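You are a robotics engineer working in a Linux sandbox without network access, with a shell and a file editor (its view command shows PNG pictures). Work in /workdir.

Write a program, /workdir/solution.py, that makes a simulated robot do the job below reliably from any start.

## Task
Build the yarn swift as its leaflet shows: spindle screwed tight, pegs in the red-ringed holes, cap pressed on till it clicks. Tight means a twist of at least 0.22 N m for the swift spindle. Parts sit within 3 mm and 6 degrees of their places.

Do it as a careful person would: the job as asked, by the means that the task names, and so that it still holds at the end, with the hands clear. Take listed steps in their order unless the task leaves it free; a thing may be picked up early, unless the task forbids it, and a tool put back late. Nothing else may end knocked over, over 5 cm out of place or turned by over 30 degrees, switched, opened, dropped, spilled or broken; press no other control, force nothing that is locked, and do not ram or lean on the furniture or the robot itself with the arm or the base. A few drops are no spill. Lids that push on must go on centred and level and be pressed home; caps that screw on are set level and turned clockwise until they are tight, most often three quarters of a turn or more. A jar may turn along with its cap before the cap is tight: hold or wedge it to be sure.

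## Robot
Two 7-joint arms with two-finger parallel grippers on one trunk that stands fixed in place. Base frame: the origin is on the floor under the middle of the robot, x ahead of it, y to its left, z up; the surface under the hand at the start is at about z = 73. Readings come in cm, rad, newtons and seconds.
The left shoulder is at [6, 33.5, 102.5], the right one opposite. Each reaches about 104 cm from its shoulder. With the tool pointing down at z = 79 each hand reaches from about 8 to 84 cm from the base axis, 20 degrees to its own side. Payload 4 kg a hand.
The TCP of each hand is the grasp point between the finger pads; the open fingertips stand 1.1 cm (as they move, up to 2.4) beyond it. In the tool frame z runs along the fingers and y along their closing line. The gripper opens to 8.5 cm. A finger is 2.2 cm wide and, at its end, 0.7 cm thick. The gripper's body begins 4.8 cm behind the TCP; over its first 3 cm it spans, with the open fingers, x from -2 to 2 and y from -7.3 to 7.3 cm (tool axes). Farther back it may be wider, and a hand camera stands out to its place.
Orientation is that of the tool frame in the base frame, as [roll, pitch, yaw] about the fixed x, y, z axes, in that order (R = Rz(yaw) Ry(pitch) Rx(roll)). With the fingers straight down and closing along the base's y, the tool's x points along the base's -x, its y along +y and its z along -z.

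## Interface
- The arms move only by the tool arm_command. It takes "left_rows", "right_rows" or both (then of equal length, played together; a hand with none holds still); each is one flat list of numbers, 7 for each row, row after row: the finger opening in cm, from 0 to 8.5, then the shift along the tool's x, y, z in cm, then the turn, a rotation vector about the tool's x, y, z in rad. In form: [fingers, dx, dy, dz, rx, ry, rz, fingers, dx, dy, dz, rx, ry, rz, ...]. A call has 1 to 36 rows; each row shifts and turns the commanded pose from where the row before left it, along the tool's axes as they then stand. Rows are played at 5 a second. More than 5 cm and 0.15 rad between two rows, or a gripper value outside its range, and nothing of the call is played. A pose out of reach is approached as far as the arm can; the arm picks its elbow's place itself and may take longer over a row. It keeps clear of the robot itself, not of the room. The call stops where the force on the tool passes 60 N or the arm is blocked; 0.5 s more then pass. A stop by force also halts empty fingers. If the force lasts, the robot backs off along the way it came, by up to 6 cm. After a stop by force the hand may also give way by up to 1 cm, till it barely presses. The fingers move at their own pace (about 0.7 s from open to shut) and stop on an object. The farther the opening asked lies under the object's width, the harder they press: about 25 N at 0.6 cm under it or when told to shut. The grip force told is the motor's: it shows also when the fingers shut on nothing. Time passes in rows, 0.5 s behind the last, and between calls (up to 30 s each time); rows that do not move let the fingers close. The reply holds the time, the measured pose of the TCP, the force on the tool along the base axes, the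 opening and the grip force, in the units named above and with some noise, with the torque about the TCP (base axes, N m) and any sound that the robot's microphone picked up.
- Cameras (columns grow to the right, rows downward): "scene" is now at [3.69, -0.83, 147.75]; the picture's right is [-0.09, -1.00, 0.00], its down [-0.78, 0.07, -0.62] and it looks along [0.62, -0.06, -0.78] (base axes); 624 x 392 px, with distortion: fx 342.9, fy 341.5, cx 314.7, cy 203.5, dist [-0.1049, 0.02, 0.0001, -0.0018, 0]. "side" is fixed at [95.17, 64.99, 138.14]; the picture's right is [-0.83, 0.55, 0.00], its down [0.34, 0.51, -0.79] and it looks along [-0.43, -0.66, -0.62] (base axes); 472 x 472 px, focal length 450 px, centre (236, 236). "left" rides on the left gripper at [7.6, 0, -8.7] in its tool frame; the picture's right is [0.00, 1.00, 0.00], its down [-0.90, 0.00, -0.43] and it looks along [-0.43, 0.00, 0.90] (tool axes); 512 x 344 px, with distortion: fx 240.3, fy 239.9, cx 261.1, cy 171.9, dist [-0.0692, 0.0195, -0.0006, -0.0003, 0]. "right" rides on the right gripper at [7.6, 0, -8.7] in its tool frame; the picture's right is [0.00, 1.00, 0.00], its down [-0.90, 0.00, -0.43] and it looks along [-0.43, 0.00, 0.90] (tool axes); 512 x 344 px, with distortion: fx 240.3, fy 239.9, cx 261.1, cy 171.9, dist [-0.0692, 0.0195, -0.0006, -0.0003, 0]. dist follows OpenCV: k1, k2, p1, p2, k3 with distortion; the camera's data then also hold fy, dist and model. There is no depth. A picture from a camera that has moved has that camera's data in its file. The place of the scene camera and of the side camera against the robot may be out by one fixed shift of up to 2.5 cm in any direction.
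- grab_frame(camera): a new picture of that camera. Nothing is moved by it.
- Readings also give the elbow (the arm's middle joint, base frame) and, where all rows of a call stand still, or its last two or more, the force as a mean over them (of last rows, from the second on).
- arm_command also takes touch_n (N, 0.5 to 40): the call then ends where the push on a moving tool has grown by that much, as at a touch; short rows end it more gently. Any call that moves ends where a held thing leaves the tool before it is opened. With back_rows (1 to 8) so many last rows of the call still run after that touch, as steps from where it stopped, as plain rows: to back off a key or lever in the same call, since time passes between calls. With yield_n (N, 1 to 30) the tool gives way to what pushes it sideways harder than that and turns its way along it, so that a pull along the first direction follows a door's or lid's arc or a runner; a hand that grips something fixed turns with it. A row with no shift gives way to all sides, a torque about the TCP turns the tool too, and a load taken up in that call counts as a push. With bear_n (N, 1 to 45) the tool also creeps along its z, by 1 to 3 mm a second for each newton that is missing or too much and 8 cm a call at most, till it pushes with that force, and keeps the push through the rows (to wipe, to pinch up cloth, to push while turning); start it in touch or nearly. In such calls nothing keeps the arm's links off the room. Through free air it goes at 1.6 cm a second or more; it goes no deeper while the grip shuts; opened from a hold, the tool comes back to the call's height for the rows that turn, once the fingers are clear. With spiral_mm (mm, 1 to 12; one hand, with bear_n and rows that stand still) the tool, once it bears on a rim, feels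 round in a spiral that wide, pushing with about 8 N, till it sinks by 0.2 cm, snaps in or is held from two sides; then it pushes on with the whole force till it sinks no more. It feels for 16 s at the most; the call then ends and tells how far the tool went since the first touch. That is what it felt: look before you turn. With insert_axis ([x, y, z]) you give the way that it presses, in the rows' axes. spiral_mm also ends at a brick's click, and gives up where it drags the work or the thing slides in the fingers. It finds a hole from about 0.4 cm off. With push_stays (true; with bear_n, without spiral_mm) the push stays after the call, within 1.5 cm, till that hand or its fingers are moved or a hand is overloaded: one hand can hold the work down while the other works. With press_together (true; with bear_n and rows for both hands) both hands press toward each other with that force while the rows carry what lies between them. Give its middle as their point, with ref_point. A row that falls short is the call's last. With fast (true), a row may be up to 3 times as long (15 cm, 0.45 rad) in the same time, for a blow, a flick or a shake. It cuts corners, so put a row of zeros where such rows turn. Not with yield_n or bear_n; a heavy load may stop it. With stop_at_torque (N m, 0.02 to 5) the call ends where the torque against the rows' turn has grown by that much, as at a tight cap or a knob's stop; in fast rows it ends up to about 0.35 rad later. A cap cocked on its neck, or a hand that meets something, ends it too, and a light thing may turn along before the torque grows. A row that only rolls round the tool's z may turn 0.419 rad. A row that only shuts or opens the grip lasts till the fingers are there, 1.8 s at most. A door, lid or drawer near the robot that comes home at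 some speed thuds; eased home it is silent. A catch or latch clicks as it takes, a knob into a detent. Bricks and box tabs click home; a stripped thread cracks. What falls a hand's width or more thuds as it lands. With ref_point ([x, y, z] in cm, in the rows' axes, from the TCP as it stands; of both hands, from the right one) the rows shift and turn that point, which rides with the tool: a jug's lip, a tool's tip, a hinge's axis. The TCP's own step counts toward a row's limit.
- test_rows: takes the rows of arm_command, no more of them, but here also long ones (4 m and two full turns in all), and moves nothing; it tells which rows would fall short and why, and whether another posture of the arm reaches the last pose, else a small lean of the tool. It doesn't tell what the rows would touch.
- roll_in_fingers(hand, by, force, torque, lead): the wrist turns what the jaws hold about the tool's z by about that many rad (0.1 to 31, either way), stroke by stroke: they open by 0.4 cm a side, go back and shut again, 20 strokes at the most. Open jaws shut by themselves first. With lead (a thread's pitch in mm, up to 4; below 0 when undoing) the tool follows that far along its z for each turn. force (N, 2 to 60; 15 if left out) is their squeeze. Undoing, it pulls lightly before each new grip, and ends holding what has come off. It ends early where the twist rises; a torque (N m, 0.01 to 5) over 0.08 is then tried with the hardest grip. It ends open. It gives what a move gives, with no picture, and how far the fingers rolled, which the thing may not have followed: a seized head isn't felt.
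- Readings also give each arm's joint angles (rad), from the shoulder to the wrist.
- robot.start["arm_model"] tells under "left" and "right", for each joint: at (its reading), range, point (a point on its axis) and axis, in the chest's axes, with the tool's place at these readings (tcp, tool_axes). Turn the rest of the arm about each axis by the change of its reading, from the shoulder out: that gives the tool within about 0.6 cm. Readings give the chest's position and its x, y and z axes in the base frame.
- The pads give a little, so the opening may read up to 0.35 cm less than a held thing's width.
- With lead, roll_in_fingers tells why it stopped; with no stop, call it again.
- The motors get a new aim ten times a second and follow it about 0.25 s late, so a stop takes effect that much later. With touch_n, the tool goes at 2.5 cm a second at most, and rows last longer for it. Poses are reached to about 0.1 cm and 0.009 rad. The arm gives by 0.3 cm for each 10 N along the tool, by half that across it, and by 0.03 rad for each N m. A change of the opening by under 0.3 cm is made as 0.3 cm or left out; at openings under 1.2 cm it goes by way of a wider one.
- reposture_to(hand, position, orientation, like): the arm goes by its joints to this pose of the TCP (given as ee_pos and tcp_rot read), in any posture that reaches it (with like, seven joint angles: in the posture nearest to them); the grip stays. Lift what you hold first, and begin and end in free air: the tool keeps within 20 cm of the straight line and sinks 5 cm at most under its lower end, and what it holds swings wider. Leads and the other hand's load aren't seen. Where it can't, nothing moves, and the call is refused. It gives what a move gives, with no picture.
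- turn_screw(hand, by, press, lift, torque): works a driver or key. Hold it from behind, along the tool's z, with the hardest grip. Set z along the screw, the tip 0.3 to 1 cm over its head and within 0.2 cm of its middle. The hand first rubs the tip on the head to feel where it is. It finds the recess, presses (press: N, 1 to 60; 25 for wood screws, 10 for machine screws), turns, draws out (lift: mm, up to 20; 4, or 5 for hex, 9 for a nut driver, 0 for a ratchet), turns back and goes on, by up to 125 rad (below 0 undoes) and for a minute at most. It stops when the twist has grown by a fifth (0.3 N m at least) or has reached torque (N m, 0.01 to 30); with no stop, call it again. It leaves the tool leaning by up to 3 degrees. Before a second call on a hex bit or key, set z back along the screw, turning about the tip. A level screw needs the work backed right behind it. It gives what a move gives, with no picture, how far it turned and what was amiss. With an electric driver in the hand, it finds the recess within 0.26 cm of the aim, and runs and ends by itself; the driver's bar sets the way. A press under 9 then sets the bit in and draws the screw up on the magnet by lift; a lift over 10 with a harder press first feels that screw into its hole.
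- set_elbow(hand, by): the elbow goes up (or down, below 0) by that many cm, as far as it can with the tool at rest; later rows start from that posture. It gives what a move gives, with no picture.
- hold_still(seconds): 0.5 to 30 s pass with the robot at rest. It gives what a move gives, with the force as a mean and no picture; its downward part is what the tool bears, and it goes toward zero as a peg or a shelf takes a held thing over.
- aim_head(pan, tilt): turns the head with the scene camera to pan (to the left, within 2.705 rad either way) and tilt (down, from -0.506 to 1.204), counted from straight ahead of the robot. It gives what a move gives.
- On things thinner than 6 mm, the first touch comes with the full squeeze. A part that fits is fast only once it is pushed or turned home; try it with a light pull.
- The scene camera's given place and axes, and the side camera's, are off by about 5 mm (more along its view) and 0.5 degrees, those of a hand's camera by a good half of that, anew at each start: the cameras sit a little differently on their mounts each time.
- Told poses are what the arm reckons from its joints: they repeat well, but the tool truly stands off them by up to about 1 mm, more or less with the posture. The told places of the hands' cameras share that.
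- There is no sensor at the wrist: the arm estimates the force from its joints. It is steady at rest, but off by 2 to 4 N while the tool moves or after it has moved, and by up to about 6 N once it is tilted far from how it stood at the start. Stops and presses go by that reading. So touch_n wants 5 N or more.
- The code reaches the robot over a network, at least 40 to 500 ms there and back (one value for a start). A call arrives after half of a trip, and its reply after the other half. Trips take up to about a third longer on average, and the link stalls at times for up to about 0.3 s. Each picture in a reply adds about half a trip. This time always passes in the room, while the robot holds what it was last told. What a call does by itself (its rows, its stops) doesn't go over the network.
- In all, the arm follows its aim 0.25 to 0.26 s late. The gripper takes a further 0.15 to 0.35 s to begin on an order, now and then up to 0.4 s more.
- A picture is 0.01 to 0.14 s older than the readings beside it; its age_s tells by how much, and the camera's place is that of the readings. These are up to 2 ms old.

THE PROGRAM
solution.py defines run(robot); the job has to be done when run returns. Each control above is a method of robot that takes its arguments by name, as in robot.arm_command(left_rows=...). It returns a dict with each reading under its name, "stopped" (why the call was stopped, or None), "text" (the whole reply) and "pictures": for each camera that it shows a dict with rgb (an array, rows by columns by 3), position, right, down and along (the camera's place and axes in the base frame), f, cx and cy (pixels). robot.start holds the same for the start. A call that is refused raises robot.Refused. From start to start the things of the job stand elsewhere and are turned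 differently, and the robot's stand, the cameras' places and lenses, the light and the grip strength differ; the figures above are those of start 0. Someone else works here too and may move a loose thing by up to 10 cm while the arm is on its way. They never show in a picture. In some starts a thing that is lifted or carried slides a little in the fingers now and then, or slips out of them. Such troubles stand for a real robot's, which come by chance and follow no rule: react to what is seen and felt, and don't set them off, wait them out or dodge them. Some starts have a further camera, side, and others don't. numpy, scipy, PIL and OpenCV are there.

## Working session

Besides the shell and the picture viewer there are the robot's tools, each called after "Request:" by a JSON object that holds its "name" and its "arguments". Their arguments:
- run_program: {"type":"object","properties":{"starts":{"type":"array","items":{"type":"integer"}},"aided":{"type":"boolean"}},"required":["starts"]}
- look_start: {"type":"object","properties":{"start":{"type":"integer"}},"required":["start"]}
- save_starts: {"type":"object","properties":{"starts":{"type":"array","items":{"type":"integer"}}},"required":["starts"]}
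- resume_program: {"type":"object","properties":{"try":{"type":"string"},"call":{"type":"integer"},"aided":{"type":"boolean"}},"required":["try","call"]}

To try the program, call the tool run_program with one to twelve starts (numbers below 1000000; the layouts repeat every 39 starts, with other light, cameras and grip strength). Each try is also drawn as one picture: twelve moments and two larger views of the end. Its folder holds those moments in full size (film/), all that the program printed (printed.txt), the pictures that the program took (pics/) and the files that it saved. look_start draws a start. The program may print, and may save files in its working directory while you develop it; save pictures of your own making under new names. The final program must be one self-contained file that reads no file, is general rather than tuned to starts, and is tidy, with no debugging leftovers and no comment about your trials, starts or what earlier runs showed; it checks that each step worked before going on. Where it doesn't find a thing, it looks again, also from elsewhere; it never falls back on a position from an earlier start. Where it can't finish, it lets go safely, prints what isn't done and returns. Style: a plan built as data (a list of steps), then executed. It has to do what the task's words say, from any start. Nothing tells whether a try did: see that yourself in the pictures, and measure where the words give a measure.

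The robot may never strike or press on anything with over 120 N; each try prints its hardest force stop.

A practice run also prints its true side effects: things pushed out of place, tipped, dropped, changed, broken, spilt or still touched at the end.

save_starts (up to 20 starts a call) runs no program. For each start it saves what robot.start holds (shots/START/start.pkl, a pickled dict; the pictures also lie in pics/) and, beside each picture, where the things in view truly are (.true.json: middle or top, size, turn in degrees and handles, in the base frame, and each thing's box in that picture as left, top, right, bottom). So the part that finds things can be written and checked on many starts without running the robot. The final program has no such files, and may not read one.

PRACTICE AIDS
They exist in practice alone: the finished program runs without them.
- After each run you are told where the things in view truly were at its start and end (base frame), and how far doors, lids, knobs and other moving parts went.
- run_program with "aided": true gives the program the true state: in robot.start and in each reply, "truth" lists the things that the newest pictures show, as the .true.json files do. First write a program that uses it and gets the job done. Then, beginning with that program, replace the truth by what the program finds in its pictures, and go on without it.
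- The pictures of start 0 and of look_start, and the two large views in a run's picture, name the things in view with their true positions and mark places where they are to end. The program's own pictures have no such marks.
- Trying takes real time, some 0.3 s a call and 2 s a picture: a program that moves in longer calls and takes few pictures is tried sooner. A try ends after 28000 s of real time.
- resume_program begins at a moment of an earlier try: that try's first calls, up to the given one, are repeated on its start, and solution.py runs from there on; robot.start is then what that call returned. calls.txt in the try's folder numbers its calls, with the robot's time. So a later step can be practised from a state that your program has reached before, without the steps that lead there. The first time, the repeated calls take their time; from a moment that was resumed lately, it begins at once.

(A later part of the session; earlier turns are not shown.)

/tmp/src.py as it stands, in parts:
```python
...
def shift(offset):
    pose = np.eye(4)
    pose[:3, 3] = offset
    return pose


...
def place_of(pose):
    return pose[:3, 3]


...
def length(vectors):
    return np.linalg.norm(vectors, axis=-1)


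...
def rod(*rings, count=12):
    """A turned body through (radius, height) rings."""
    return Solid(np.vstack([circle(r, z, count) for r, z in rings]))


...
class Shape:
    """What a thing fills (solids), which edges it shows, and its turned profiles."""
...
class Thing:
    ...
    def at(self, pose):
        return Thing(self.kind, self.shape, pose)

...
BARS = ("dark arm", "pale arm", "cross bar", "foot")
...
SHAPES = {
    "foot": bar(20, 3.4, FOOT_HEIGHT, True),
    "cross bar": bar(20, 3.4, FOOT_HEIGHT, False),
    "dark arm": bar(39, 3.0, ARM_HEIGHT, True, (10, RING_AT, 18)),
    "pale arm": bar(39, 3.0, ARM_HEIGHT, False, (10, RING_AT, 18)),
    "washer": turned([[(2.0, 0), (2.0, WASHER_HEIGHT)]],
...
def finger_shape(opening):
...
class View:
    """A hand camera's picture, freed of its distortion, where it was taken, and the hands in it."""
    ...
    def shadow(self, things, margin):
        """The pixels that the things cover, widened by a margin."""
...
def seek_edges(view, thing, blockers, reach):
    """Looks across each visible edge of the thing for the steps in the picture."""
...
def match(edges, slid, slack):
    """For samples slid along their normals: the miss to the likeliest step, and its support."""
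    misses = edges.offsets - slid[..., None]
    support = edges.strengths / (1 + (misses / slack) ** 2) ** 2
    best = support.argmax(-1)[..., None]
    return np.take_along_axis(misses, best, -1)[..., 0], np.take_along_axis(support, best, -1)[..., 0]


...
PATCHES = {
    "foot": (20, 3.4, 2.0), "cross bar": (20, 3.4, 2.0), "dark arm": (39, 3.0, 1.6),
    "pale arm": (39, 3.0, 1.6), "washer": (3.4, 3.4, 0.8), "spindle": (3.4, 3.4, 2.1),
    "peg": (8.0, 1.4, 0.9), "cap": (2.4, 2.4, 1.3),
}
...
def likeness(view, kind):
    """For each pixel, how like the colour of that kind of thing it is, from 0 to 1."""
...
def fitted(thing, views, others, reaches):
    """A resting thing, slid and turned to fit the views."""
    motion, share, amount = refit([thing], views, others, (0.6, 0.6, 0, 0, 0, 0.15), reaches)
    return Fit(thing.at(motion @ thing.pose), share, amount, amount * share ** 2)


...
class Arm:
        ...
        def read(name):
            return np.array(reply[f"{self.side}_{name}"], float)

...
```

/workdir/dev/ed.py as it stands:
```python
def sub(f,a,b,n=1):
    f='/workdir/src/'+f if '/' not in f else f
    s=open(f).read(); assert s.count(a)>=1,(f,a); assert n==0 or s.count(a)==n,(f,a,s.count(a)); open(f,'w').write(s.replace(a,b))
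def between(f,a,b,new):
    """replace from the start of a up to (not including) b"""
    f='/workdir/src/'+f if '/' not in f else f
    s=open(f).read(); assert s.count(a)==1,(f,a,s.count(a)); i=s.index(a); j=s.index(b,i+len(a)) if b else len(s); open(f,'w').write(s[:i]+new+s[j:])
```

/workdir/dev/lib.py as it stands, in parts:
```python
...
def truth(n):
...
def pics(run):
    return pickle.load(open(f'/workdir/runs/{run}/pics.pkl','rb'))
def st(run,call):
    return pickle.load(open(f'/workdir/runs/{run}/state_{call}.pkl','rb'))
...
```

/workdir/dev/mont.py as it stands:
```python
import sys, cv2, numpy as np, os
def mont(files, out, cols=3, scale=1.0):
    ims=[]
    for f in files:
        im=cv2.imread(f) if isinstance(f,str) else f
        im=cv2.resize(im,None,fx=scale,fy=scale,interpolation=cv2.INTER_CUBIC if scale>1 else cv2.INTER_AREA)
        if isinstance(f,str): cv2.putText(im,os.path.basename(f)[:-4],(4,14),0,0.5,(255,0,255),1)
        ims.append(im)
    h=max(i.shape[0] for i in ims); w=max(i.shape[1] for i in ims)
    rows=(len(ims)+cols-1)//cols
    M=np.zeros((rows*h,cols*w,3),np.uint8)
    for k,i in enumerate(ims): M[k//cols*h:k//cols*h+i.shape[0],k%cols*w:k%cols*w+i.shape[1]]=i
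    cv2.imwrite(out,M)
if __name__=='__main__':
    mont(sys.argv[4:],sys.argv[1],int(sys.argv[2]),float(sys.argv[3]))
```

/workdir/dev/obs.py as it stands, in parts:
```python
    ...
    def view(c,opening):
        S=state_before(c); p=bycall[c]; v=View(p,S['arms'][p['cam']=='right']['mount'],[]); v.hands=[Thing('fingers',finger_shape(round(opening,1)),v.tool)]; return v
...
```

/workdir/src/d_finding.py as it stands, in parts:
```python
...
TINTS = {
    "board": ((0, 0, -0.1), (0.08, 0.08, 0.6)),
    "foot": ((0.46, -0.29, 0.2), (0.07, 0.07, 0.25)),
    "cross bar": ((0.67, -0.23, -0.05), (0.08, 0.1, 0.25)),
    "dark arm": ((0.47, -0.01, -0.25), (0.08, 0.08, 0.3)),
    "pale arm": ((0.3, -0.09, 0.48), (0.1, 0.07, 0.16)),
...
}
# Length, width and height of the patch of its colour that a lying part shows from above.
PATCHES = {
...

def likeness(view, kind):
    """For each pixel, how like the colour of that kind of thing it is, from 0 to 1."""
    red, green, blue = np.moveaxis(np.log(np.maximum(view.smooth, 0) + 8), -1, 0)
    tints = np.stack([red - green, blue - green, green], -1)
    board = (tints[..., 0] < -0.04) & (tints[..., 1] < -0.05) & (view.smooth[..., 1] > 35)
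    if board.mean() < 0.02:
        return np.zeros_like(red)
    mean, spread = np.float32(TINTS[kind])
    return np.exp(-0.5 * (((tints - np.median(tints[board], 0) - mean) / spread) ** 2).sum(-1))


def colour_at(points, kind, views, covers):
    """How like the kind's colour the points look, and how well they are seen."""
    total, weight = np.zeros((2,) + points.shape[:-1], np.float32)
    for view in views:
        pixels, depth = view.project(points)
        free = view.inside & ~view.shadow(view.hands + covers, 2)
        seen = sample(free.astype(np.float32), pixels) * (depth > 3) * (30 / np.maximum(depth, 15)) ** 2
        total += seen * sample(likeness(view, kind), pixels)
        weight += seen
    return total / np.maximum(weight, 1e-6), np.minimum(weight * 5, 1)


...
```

View /tmp/m.png

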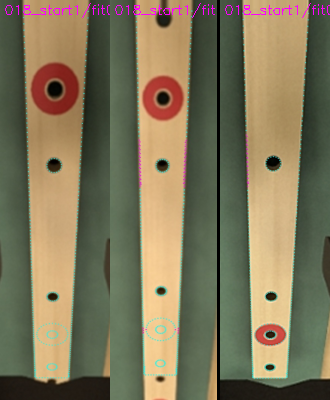

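```bash
cd /workdir && sed -n '23,36p' runs/018_start26/log.txt; sed -n '23,36p;59,85p' runs/018_start21/log.txt | cut -c1-200; cat > /tmp/v.py <<'EOF'
exec(open('/workdir/dev/lib.py').read())
ims=[]
for p in pics('018_start26')[:8]:
    ims.append(p['rgb'][:,:,::-1].copy())
cv2.imwrite('/tmp/m.png', np.vstack([np.hstack(ims[0:3]),np.hstack(ims[3:6]),np.hstack(ims[6:8]+[ims[0]*0])]))
EOF
python3 /tmp/v.py
```

```text
=== look_round parts at call 14
      board      [70.31 -6.9  73.82]  -0.8
      dark arm   [46.59 15.5  73.82]  89.2
      cross bar  [68.76 13.58 73.82]  55.7
      foot       [68.76 13.57 73.82]  55.6
      peg 1      [ 60.99 -31.87  75.42]  -0.5
      peg 2      [ 60.86 -40.89  75.42]  -6.6
      peg 3      [ 69.02 -31.97  75.42]  3.0
      peg 4      [ 68.91 -41.01  75.42]  -5.1
      washer     [56.8  28.37 74.62]  0.1
      spindle    [70.67 33.12 75.87] [ 0.38 -0.92  0.  ] -67.5
      cap        [ 66.1  -23.38  73.82]  -0.2
set_out foot
search 
=== look_round parts at call 14
      board      [78.43 -7.1  73.85]  -0.2
      dark arm   [54.47 14.94 73.85]  89.8
      pale arm   [ 52.83 -35.45  73.85]  82.8
      cross bar  [70.39 35.14 73.85]  176.9
      foot       [66.7  -2.91 73.85]  144.8
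      peg 1      [ 69.38 -32.11  75.45]  -0.2
      peg 2      [ 69.37 -41.14  75.45]  -2.8
      peg 3      [ 77.42 -32.12  75.45]  -0.8
      peg 4      [ 77.4  -41.15  75.45]  2.8
      washer     [64.49 27.89 74.65]  -5.8
      spindle    [65.28 18.35 75.9 ] [ 0.94  0.35 -0.  ] -158.5
      cap        [ 60.33 -25.56  73.85]  0.1
set_out foot
=== set_out foot at call 25
      foot       [62.95 -9.6  73.85]  -91.0
fit cross bar
pick cross bar [left cost 1.0 open 5.6]
travel left 
  #26 t86.5 arm_com l n15  p[65.97, 35.41, 81.4] w5.66 F[0.6, 0.0, 1.3] M[-0.08, -0.14, 0.03] q[0.1, 0.9, 0.3, 1.2, -0.2, 1.1, 0.3] 
  #27 look left pic10
locate cross bar 
     fit3 locate [-0.114  0.516 -0.    -0.    -0.     0.053] cros:39/112
  SETBACK in pick: the cross bar is not where it was
  SETBACK in fit: the cross bar is not where it was
recover cross bar
  #28 t87.8 arm_com l n1  p[65.97, 35.41, 81.41] w7.25 F[0.7, -0.1, 1.8] M[0.01, -0.12, -0.07]  
  #29 t89.6 arm_com l n6  p[66.02, 35.4, 86.44] w7.25 F[1.0, -0.2, 1.9] M[0.01, 0.08, -0.01]  
  #30 t90.8 arm_com r n1  p[63.06, -12.91, 81.41] w5.93 F[-0.5, 3.0, 0.7] M[-0.58, -0.06, -0.17]  
  #31 t92.6 arm_com r n6  p[62.96, -12.92, 86.48] w5.93 F[0.8, 1.3, 0.6] M[-0.18, 0.07, -0.19]  
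search  
watch left   
  #32 t94.8 arm_com l n6  p[66.01, 35.37, 86.41] w8.5 F[1.0, -0.2, 2.0] M[0.01, 0.05, -0.04]  
  #33 look left pic11
find_again foot 
locate foot 
     fit4 locate [0. 0. 0. 0. 0. 0.] foot:0/0
find_again cross bar 
locate cross bar 
     fit5 locate [-0.262  0.637  0.     0.    -0.     0.053] cros:49/123
set_out foot
```

View /tmp/m.png

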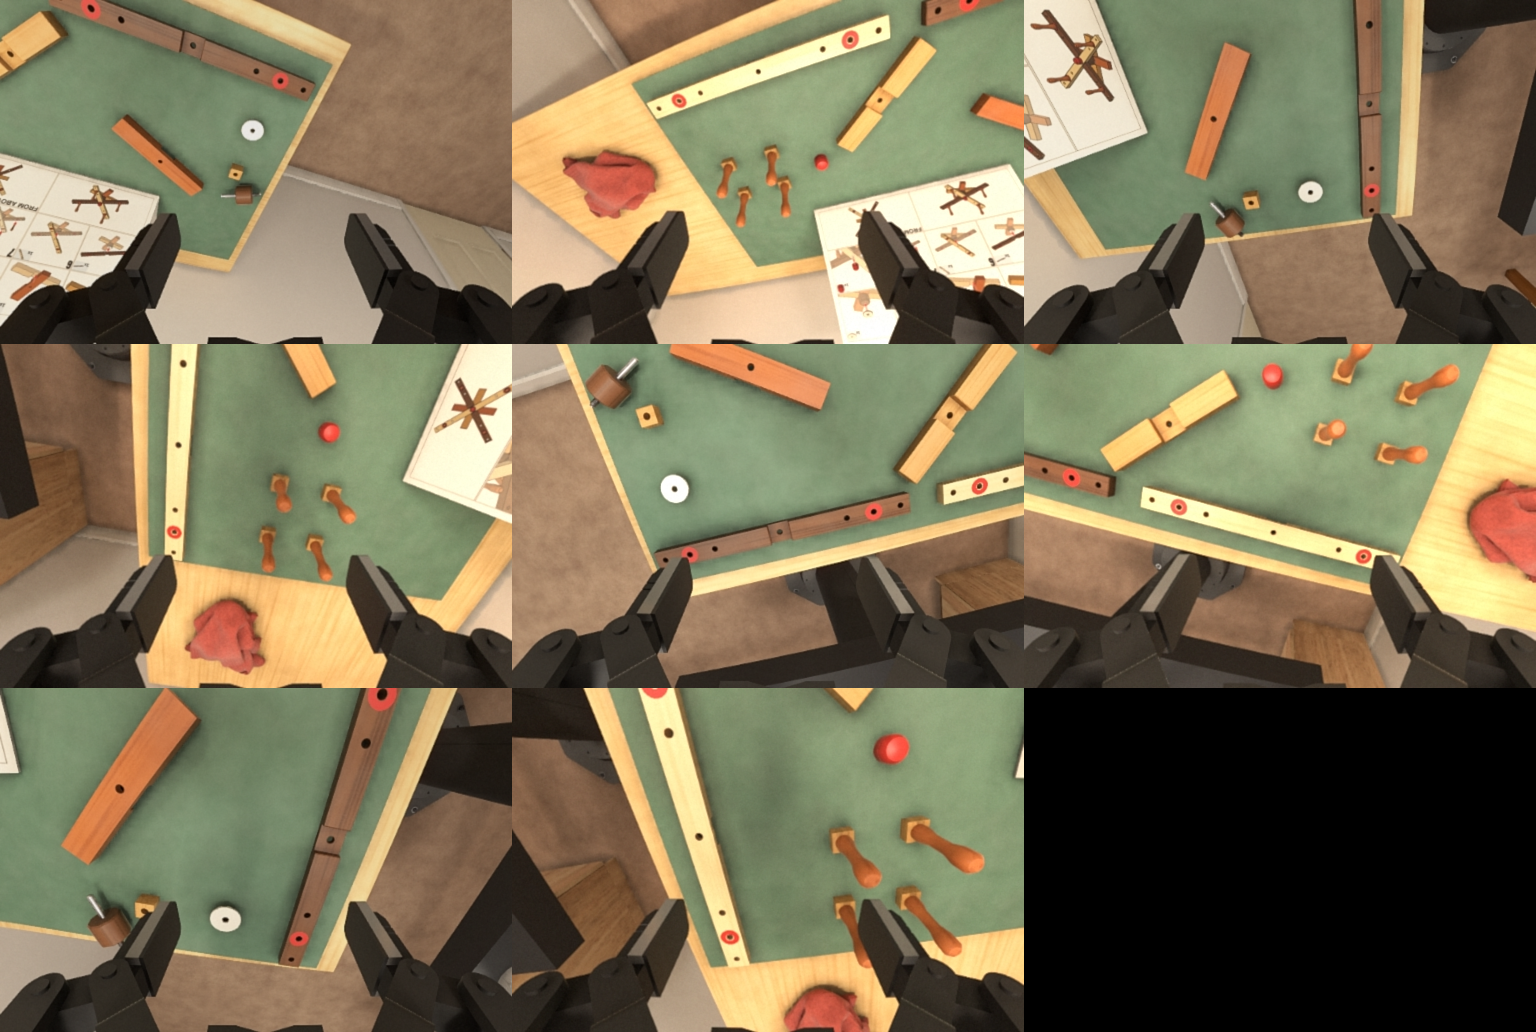

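```bash
cd /workdir && cat > dev/colours.py <<'EOF'
exec(open('/workdir/dev/lib.py').read())
runs={}
for d in sorted(glob.glob('/workdir/runs/01[3-9]_*')+glob.glob('/workdir/runs/0[2-9]*_*')):
    if os.path.exists(d+'/pics.pkl') and glob.glob(d+'/state_*.pkl'): runs[int(d.split('start')[1])]=os.path.basename(d)
out=[]
for n,run in sorted(runs.items()):
    calls=sorted(int(f.split('_')[-1][:-4]) for f in glob.glob(f'/workdir/runs/{run}/state_*.pkl'))
    S=st(run,calls[0])
    if S['number']!=1: continue
    T=[t for t in truth(n) if t.kind in BARS+('washer','cap','peg')]
    T+=[Thing('spindle',SHAPES['spindle'],S['things']['spindle'][1])] if 'spindle' in S['things'] else []
    for p in pics(run):
        if p['call']>calls[0]: break
        v=View(p,S['arms'][p['cam']=='right']['mount'],[]); v.hands=[Thing('fingers',finger_shape(8.5),v.tool)]
        r,g,b=np.moveaxis(np.log(np.maximum(v.smooth,0)+8),-1,0); t=np.stack([r-g,b-g,g],-1)
        board=(t[...,0]<-0.04)&(t[...,1]<-0.05)&(v.smooth[...,1]>35)
        free=v.inside&~v.shadow(v.hands,2)
        for th in T:
            if th.kind=='spindle': m=v.shadow([Thing('x',Shape([rod((2,0.2),(2,3.2))]),th.pose)],0)
            else: m=v.shadow([th],0)
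            m=cv2.erode(m.astype(np.uint8),np.ones((5,5)))>0
            m&=free
            if m.sum()>30: out.append((n,p['cam'],th.kind,np.median(v.smooth[m],0),np.median(v.smooth[board],0),np.median(t[board],0),likeness(v,th.kind)[m].mean(),[likeness(v,k)[m].mean() for k in BARS] if th.kind in BARS else None))
pickle.dump(out,open('/tmp/col.pkl','wb'))
for k in PATCHES:
    o=[x for x in out if x[2]==k]
    print(k,len(o),'likeness pct',np.percentile([x[6] for x in o],[0,5,25,50,90]).round(2))
    for x in sorted(o,key=lambda x:x[6])[:4]: print('    ',x[0],x[1],x[3].round(),x[4].round(),round(x[6],2),np.round(x[7],2) if x[7] else '')
print('board',np.percentile([x[4][1] for x in out],[0,5,25,50,75,95,100]))
EOF
time python3 dev/colours.py
```

```text
foot 160 likeness pct [0.07 0.21 0.55 0.67 0.79]
     26 right [254. 214. 126.] [145. 163. 122.] 0.07 [0.   0.06 0.   0.07]
     29 left [127.  95.  54.] [122. 143. 113.] 0.08 [0.   0.   0.   0.08]
     26 right [254. 201. 117.] [130. 146. 109.] 0.1 [0.   0.05 0.   0.1 ]
     22 left [144. 102.  53.] [137. 156. 120.] 0.12 [0.   0.01 0.   0.12]
cross bar 132 likeness pct [0.   0.41 0.62 0.72 0.85]
     15 right [76. 45. 25.] [ 95. 120. 102.] 0.0 [0. 0. 0. 0.]
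     26 right [115.  63.  30.] [145. 163. 122.] 0.03 [0.   0.   0.03 0.  ]
     3 left [105.  62.  34.] [ 91. 111.  88.] 0.25 [0.   0.   0.25 0.  ]
     30 right [121.  66.  33.] [125. 145. 109.] 0.32 [0.   0.   0.32 0.  ]
dark arm 160 likeness pct [0.21 0.37 0.56 0.62 0.72]
     0 right [93. 59. 43.] [ 91. 111.  87.] 0.21 [0.21 0.   0.01 0.  ]
     18 right [106.  77.  56.] [101. 129. 106.] 0.24 [0.24 0.   0.02 0.  ]
     5 right [112.  77.  56.] [107. 128. 105.] 0.24 [0.24 0.   0.01 0.  ]
     3 right [107.  70.  52.] [101. 125. 100.] 0.28 [0.28 0.   0.01 0.  ]
pale arm 153 likeness pct [0.09 0.32 0.55 0.67 0.77]
     26 right [255. 254. 188.] [139. 157. 117.] 0.09 [0.01 0.09 0.   0.  ]
     29 left [242. 195. 151.] [122. 144. 115.] 0.14 [0.02 0.14 0.   0.  ]
     26 right [255. 250. 173.] [145. 163. 122.] 0.14 [0.01 0.14 0.   0.  ]
     16 left [254. 246. 190.] [138. 160. 128.] 0.2 [0.02 0.2  0.   0.  ]
washer 116 likeness pct [0.24 0.51 0.75 0.81 0.89]
     22 left [255. 255. 254.] [137. 156. 120.] 0.24 
     26 left [255. 255. 253.] [129. 149. 114.] 0.33 
     16 left [254. 254. 254.] [138. 162. 129.] 0.38 
     16 left [254. 255. 254.] [138. 160. 128.] 0.4 
spindle 110 likeness pct [0.39 0.44 0.54 0.61 0.7 ]
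     19 left [71. 51. 34.] [105. 129. 103.] 0.39 
     14 left [97. 68. 49.] [111. 136. 113.] 0.43 
     20 left [83. 53. 33.] [119. 137. 105.] 0.43 
     2 left [107.  76.  52.] [107. 135. 112.] 0.43 
peg 462 likeness pct [0.25 0.46 0.76 0.8  0.86]
     26 right [244. 143.  84.] [145. 163. 122.] 0.25 
     22 right [223. 124.  70.] [130. 145. 109.] 0.35 
     10 right [203. 124.  82.] [118. 152. 132.] 0.37 
     19 right [214. 126.  78.] [115. 137. 107.] 0.38 
cap 114 likeness pct [0.   0.19 0.54 0.62 0.78]
     24 right [117.  64.  32.] [ 95. 114.  91.] 0.0 
     3 right [128.  71.  37.] [ 97. 121.  97.] 0.0 
     22 right [168.  80.  42.] [128. 143. 108.] 0.12 
     29 right [160.  73.  47.] [102. 123. 101.] 0.14 
board [ 97.616 105.712 117.103 127.455 136.581 151.512 162.66 ]
real	1m28.035s
user	1m20.943s
sys	0m5.613s
```

```bash
cd /workdir && cat dev/ed.py && cat > /tmp/e7.py <<'EOF'
exec(open('/workdir/dev/ed.py').read())
between('d_finding.py', 'def likeness(view, kind):', 'def colour_at(', '''def likeness(view, kind):
    """For each pixel, how like the colour of that kind of thing it is, from 0 to 1."""
    logs = np.log(np.maximum(view.smooth, 0) + 8)
    tints = logs @ TO_TINTS
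    board = (tints[..., 0] < -0.04) & (tints[..., 1] < -0.05) & (view.smooth[..., 1] > 35)
    if board.mean() < 0.02:
        return np.zeros(board.shape, np.float32)
    mean, spread = np.float32(TINTS[kind])
    mean += np.median(tints[board], 0)
    # An overexposed channel may be as bright as the others and the kind's colour suggest.
    hue = np.float32([mean[0], 0, mean[1]])
    logs = np.where(view.smooth > 245, (logs - hue).max(-1, keepdims=True) + hue, logs)
    return np.exp(-0.5 * (((logs @ TO_TINTS - mean) / spread) ** 2).sum(-1))


''')
sub('d_finding.py', '# Length, width and height of the patch', 'TO_TINTS = np.float32([[1, 0, 0], [-1, -1, 1], [0, 1, 0]])\n# Length, width and height of the patch')
EOF
python3 /tmp/e7.py && grep -n "def likeness" -A18 src/d_finding.py | tail -8 && python3 dev/colours.py
```

```text
def sub(f,a,b,n=1):
    f='/workdir/src/'+f if '/' not in f else f
    s=open(f).read(); assert s.count(a)>=1,(f,a); assert n==0 or s.count(a)==n,(f,a,s.count(a)); open(f,'w').write(s.replace(a,b))
def between(f,a,b,new):
    """replace from the start of a up to (not including) b"""
    f='/workdir/src/'+f if '/' not in f else f
    s=open(f).read(); assert s.count(a)==1,(f,a,s.count(a)); i=s.index(a); j=s.index(b,i+len(a)) if b else len(s); open(f,'w').write(s[:i]+new+s[j:])
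41-    logs = np.where(view.smooth > 245, (logs - hue).max(-1, keepdims=True) + hue, logs)
42-    return np.exp(-0.5 * (((logs @ TO_TINTS - mean) / spread) ** 2).sum(-1))
43-
44-
45-def colour_at(points, kind, views, covers):
46-    """How like the kind's colour the points look, and how well they are seen."""
47-    total, weight = np.zeros((2,) + points.shape[:-1], np.float32)
48-    for view in views:
foot 160 likeness pct [0.08 0.33 0.55 0.68 0.79]
     29 left [127.  95.  54.] [122. 143. 113.] 0.08 [0.   0.   0.   0.08]
     6 right [147. 110.  63.] [122. 147. 118.] 0.17 [0.01 0.04 0.11 0.17]
     23 left [112.  89.  54.] [ 89. 109.  88.] 0.18 [0.01 0.   0.   0.18]
     22 left [144. 102.  53.] [137. 156. 120.] 0.23 [0.   0.01 0.1  0.23]
cross bar 132 likeness pct [0.   0.45 0.62 0.72 0.85]
     15 right [76. 45. 25.] [ 95. 120. 102.] 0.0 [0. 0. 0. 0.]
     26 right [115.  63.  30.] [145. 163. 122.] 0.03 [0.   0.   0.03 0.  ]
     3 left [105.  62.  34.] [ 91. 111.  88.] 0.25 [0.   0.   0.25 0.  ]
     30 right [121.  66.  33.] [125. 145. 109.] 0.32 [0.   0.   0.32 0.  ]
dark arm 160 likeness pct [0.21 0.37 0.56 0.62 0.72]
     0 right [93. 59. 43.] [ 91. 111.  87.] 0.21 [0.21 0.   0.01 0.  ]
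     18 right [106.  77.  56.] [101. 129. 106.] 0.24 [0.24 0.   0.02 0.  ]
     5 right [112.  77.  56.] [107. 128. 105.] 0.24 [0.24 0.   0.01 0.  ]
     3 right [107.  70.  52.] [101. 125. 100.] 0.28 [0.28 0.   0.01 0.  ]
pale arm 153 likeness pct [0.23 0.44 0.63 0.7  0.78]
     19 left [131. 110.  72.] [ 96. 118.  94.] 0.23 [0.03 0.23 0.   0.03]
     29 left [242. 195. 151.] [122. 144. 115.] 0.33 [0.04 0.33 0.01 0.02]
     23 left [172. 133.  94.] [ 83. 103.  83.] 0.35 [0.02 0.35 0.02 0.02]
     23 right [185. 157. 115.] [ 91. 116.  95.] 0.4 [0.02 0.4  0.02 0.02]
washer 116 likeness pct [0.41 0.71 0.79 0.86 0.91]
     26 left [232. 230. 226.] [116. 134. 103.] 0.41 
     16 left [237. 241. 235.] [124. 146. 116.] 0.46 
     30 left [227. 235. 229.] [105. 128.  99.] 0.56 
     22 left [237. 227. 216.] [115. 131. 100.] 0.59 
spindle 110 likeness pct [0.39 0.44 0.54 0.61 0.7 ]
     19 left [71. 51. 34.] [105. 129. 103.] 0.39 
     14 left [97. 68. 49.] [111. 136. 113.] 0.43 
     20 left [83. 53. 33.] [119. 137. 105.] 0.43 
     2 left [107.  76.  52.] [107. 135. 112.] 0.43 
peg 462 likeness pct [0.27 0.46 0.76 0.8  0.86]
     26 right [244. 143.  84.] [145. 163. 122.] 0.27 
     22 right [223. 124.  70.] [130. 145. 109.] 0.34 
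     10 right [203. 124.  82.] [118. 152. 132.] 0.36 
     19 right [214. 126.  78.] [115. 137. 107.] 0.38 
cap 114 likeness pct [0.   0.19 0.54 0.63 0.79]
     24 right [117.  64.  32.] [ 95. 114.  91.] 0.0 
     3 right [128.  71.  37.] [ 97. 121.  97.] 0.0 
     22 right [168.  80.  42.] [128. 143. 108.] 0.12 
     29 right [160.  73.  47.] [102. 123. 101.] 0.14 
board [ 97.616 105.712 117.103 127.455 136.581 151.512 162.66 ]
```

```bash
cd /workdir && cat > dev/slides.py <<'EOF'
exec(open('/workdir/dev/lib.py').read())
import re
def crosswise(thing, views, others):
    borne = expected = 0
    for view in views:
        edges = seek_edges(view, thing, view.hands + others, 2)
        if edges is not None:
            w = edges.weights * (np.abs(edges.points[:, 1]) < thing.shape.high[1] - 0.1)
            borne += match(edges, np.zeros(len(w)), 1.5)[1] @ w
            expected += w.sum()
    return borne, expected
runs={}
for d in sorted(glob.glob('/workdir/runs/01[5-9]_*')):
    if os.path.exists(d+'/pics.pkl') and glob.glob(d+'/state_*.pkl'): runs[int(d.split('start')[1])]=os.path.basename(d)
rows=[]
for n,run in sorted(runs.items())[::2]:
    calls=sorted(int(f.split('_')[-1][:-4]) for f in glob.glob(f'/workdir/runs/{run}/state_*.pkl'))
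    S=st(run,calls[0]); T=[t for t in truth(n) if t.kind in BARS+('leaflet',)]
    for p in pics(run):
        if p['call']>calls[0]: break
        v=View(p,S['arms'][p['cam']=='right']['mount'],[]); v.hands=[Thing('fingers',finger_shape(8.5),v.tool)]
        for t in T:
            if t.kind not in BARS: continue
            oth=[o for o in T if o is not t]
            for s in (0,3,-4,8,10,-10,'rival'):
                if s=='rival':
                    k={'foot':'cross bar','cross bar':'foot','dark arm':'pale arm','pale arm':'dark arm'}[t.kind]; tt=Thing(k,SHAPES[k],t.pose)
                else: tt=t.at(t.pose@shift(X*s))
                f=fitted(tt,[v],oth,(12,4,3,2))
                if f.amount<15: continue
                b,e=crosswise(f.thing,[v],oth)
                ok=length(place_of(f.thing.pose-t.pose))<0.5 and s!='rival'
                rows.append((n,t.kind,s,ok,f.share,f.amount,b,e))
pickle.dump(rows,open('/tmp/sl.pkl','wb'))
for name,sel in (('right',lambda r:r[3] and r[2]==0),('slid',lambda r:not r[3] and r[2]!='rival'),('rival',lambda r:r[2]=='rival')):
  for kinds in (BARS[:2],BARS[2:]):
    R_=[r for r in rows if sel(r) and r[1] in kinds]
    q=[0,2,10,50,90,98,100]
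    print(name,kinds,len(R_),'share',np.percentile([r[4] for r in R_],q).round(2),'cross',np.percentile([r[6]/max(r[7],15) for r in R_],q).round(2))
EOF
time python3 dev/slides.py
```

```text
right ('dark arm', 'pale arm') 151 share [0.74 0.77 0.79 0.87 0.92 0.94 0.96] cross [0.71 0.72 0.76 0.85 0.92 0.94 0.98]
right ('cross bar', 'foot') 136 share [0.81 0.83 0.86 0.91 0.97 0.99 0.99] cross [0.34 0.64 0.79 0.89 0.96 0.97 0.97]
slid ('dark arm', 'pale arm') 719 share [0.08 0.18 0.25 0.36 0.47 0.55 0.75] cross [0.01 0.08 0.12 0.21 0.33 0.49 0.73]
slid ('cross bar', 'foot') 590 share [0.11 0.22 0.28 0.39 0.54 0.8  0.96] cross [0.   0.   0.01 0.19 0.36 0.77 0.86]
rival ('dark arm', 'pale arm') 151 share [0.66 0.67 0.73 0.83 0.88 0.93 0.97] cross [0.55 0.61 0.67 0.8  0.89 0.94 0.98]
rival ('cross bar', 'foot') 136 share [0.47 0.51 0.56 0.68 0.94 0.99 0.99] cross [0.23 0.25 0.33 0.48 0.85 0.86 0.86]
real	1m58.256s
user	3m35.682s
sys	0m7.366s
```

```bash
cd /workdir && cat dev/shares.py && python3 dev/shares.py 015 016 017 018
```

```text
import re,glob,sys,collections,numpy as np
D=collections.defaultdict(list)
for f in sorted(sum([glob.glob(f'runs/{a}_start*/log.txt') for a in sys.argv[1:]],[])):
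    ctx=name=None
    for l in open(f):
        w=l.split()
        if w and w[0] in('lower','let_go','tighten','press','inspect','pick','recover','set_down'): ctx=w[0]
        if w and w[0] in('compare','locate','yields'): name=re.sub(r' \d','',' '.join(w[1:])).replace('left ','').replace('right ','')
        m=re.match(r'\s+fit(\d+) (compare|locate|yields)',l)
        if m:
            sc=[(k,float(a),float(b)) for k,a,b in re.findall(r'(\w+):(\d+)/(\d+)',l)]
            def share(s): return sum(a for _,a,b in s)/max(1,sum(b for _,a,b in s))
            tag=f.split('/')[1].replace('_start',':')+'#'+m.group(1)
            if m.group(2)=='compare':
                D[(ctx,name,'part')].append((share([s for s in sc if s[0]==sc[0][0]]),tag)); D[(ctx,'all','marks')].append((share([s for s in sc if s[0]!=sc[0][0]]),tag))
            elif ctx!='recover': D[(ctx,name,m.group(2))].append((share(sc),tag))
for k,v in sorted(D.items()):
    v.sort(); print(k,len(v),'med %.2f'%v[len(v)//2][0],' '.join('%.2f(%s)'%x for x in v[:3]))
('inspect', 'dark arm', 'locate') 24 med 0.74 0.59(018:25#59) 0.64(016:23#60) 0.66(018:16#57)
('inspect', 'foot', 'locate') 24 med 0.80 0.68(018:16#56) 0.71(017:19#55) 0.71(015:7#66)
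('let_go', 'all', 'marks') 264 med 0.84 0.70(016:23#26) 0.70(015:4#30) 0.72(016:0#42)
('let_go', 'cap', 'part') 24 med 0.76 0.70(016:3#54) 0.71(016:23#58) 0.72(018:25#56)
('let_go', 'cross bar', 'part') 32 med 0.91 0.87(016:0#8) 0.88(015:0#6) 0.88(017:15#6)
('let_go', 'dark arm', 'part') 27 med 0.84 0.77(016:3#23) 0.78(015:4#30) 0.80(016:0#30)
('let_go', 'foot', 'locate') 32 med 0.89 0.78(017:9#2) 0.79(015:4#2) 0.82(015:7#2)
('let_go', 'pale arm', 'part') 25 med 0.87 0.81(018:25#30) 0.82(016:11#44) 0.83(015:4#34)
('let_go', 'peg', 'part') 99 med 0.71 0.56(016:23#40) 0.63(017:14#35) 0.63(016:29#37)
('let_go', 'spindle', 'part') 30 med 0.66 0.28(017:13#20) 0.34(017:10#16) 0.56(018:1#12)
('let_go', 'washer', 'part') 27 med 0.89 0.83(016:23#22) 0.85(015:8#24) 0.86(017:16#23)
('lower', 'all', 'marks') 582 med 0.84 0.70(015:4#29) 0.72(018:25#24) 0.72(015:7#25)
('lower', 'cap', 'part') 52 med 0.79 0.72(016:3#53) 0.72(018:18#57) 0.73(017:14#55)
('lower', 'cross bar', 'part') 67 med 0.90 0.85(016:23#4) 0.85(015:0#4) 0.85(016:0#6)
('lower', 'dark arm', 'part') 56 med 0.77 0.65(018:13#26) 0.65(018:13#27) 0.70(018:1#22)
('lower', 'pale arm', 'part') 56 med 0.85 0.66(016:23#28) 0.67(016:23#29) 0.74(018:13#30)
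('lower', 'peg', 'part') 205 med 0.72 0.53(018:25#43) 0.60(016:3#35) 0.61(017:14#33)
('lower', 'peg', 'yields') 100 med 0.88 0.55(018:24#44) 0.66(016:0#41) 0.71(018:13#36)
('lower', 'spindle', 'part') 80 med 0.65 0.44(017:16#10) 0.50(018:10#18) 0.50(016:22#10)
('lower', 'washer', 'part') 66 med 0.76 0.65(018:13#21) 0.68(018:13#23) 0.68(016:0#22)
('pick', 'cap', 'locate') 27 med 0.79 0.00(017:17#49) 0.00(018:20#48) 0.68(017:19#48)
('pick', 'cross bar', 'locate') 37 med 0.96 0.35(018:21#3) 0.92(017:16#3) 0.92(018:16#3)
('pick', 'dark arm', 'locate') 28 med 0.86 0.78(017:17#21) 0.79(018:25#23) 0.79(016:3#20)
('pick', 'foot', 'locate') 39 med 0.88 0.00(016:18#2) 0.09(016:0#1) 0.19(018:21#6)
('pick', 'pale arm', 'locate') 36 med 0.85 0.39(017:16#28) 0.40(017:16#33) 0.41(017:16#43)
('pick', 'peg', 'locate') 104 med 0.73 0.51(015:5#51) 0.51(016:0#48) 0.52(015:5#63)
('pick', 'spindle', 'locate') 52 med 0.61 0.20(017:13#23) 0.28(015:3#19) 0.38(015:3#15)
('pick', 'washer', 'locate') 28 med 0.72 0.63(015:4#23) 0.63(016:3#16) 0.65(016:0#20)
('press', 'all', 'marks') 17 med 0.83 0.78(018:25#57) 0.79(015:4#70) 0.81(018:18#59)
('press', 'cap', 'part') 17 med 0.82 0.77(017:14#57) 0.78(016:0#65) 0.80(018:20#58)
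('recover', 'all', 'marks') 4 med 0.00 0.00(018:1#27) 0.00(018:1#33) 0.00(018:10#9)
('recover', 'cross bar', 'part') 2 med 0.44 0.12(018:10#9) 0.44(018:10#5)
('recover', 'pale arm', 'part') 2 med 0.00 0.00(018:1#27) 0.00(018:1#33)
('tighten', 'all', 'marks') 28 med 0.88 0.84(016:3#15) 0.86(017:15#18) 0.86(016:23#18)
('tighten', 'foot', 'locate') 56 med 0.72 0.59(015:0#14) 0.60(016:0#18) 0.60(015:5#14)
('tighten', 'spindle', 'part') 28 med 0.75 0.51(016:3#15) 0.57(018:24#18) 0.58(016:23#18)
```

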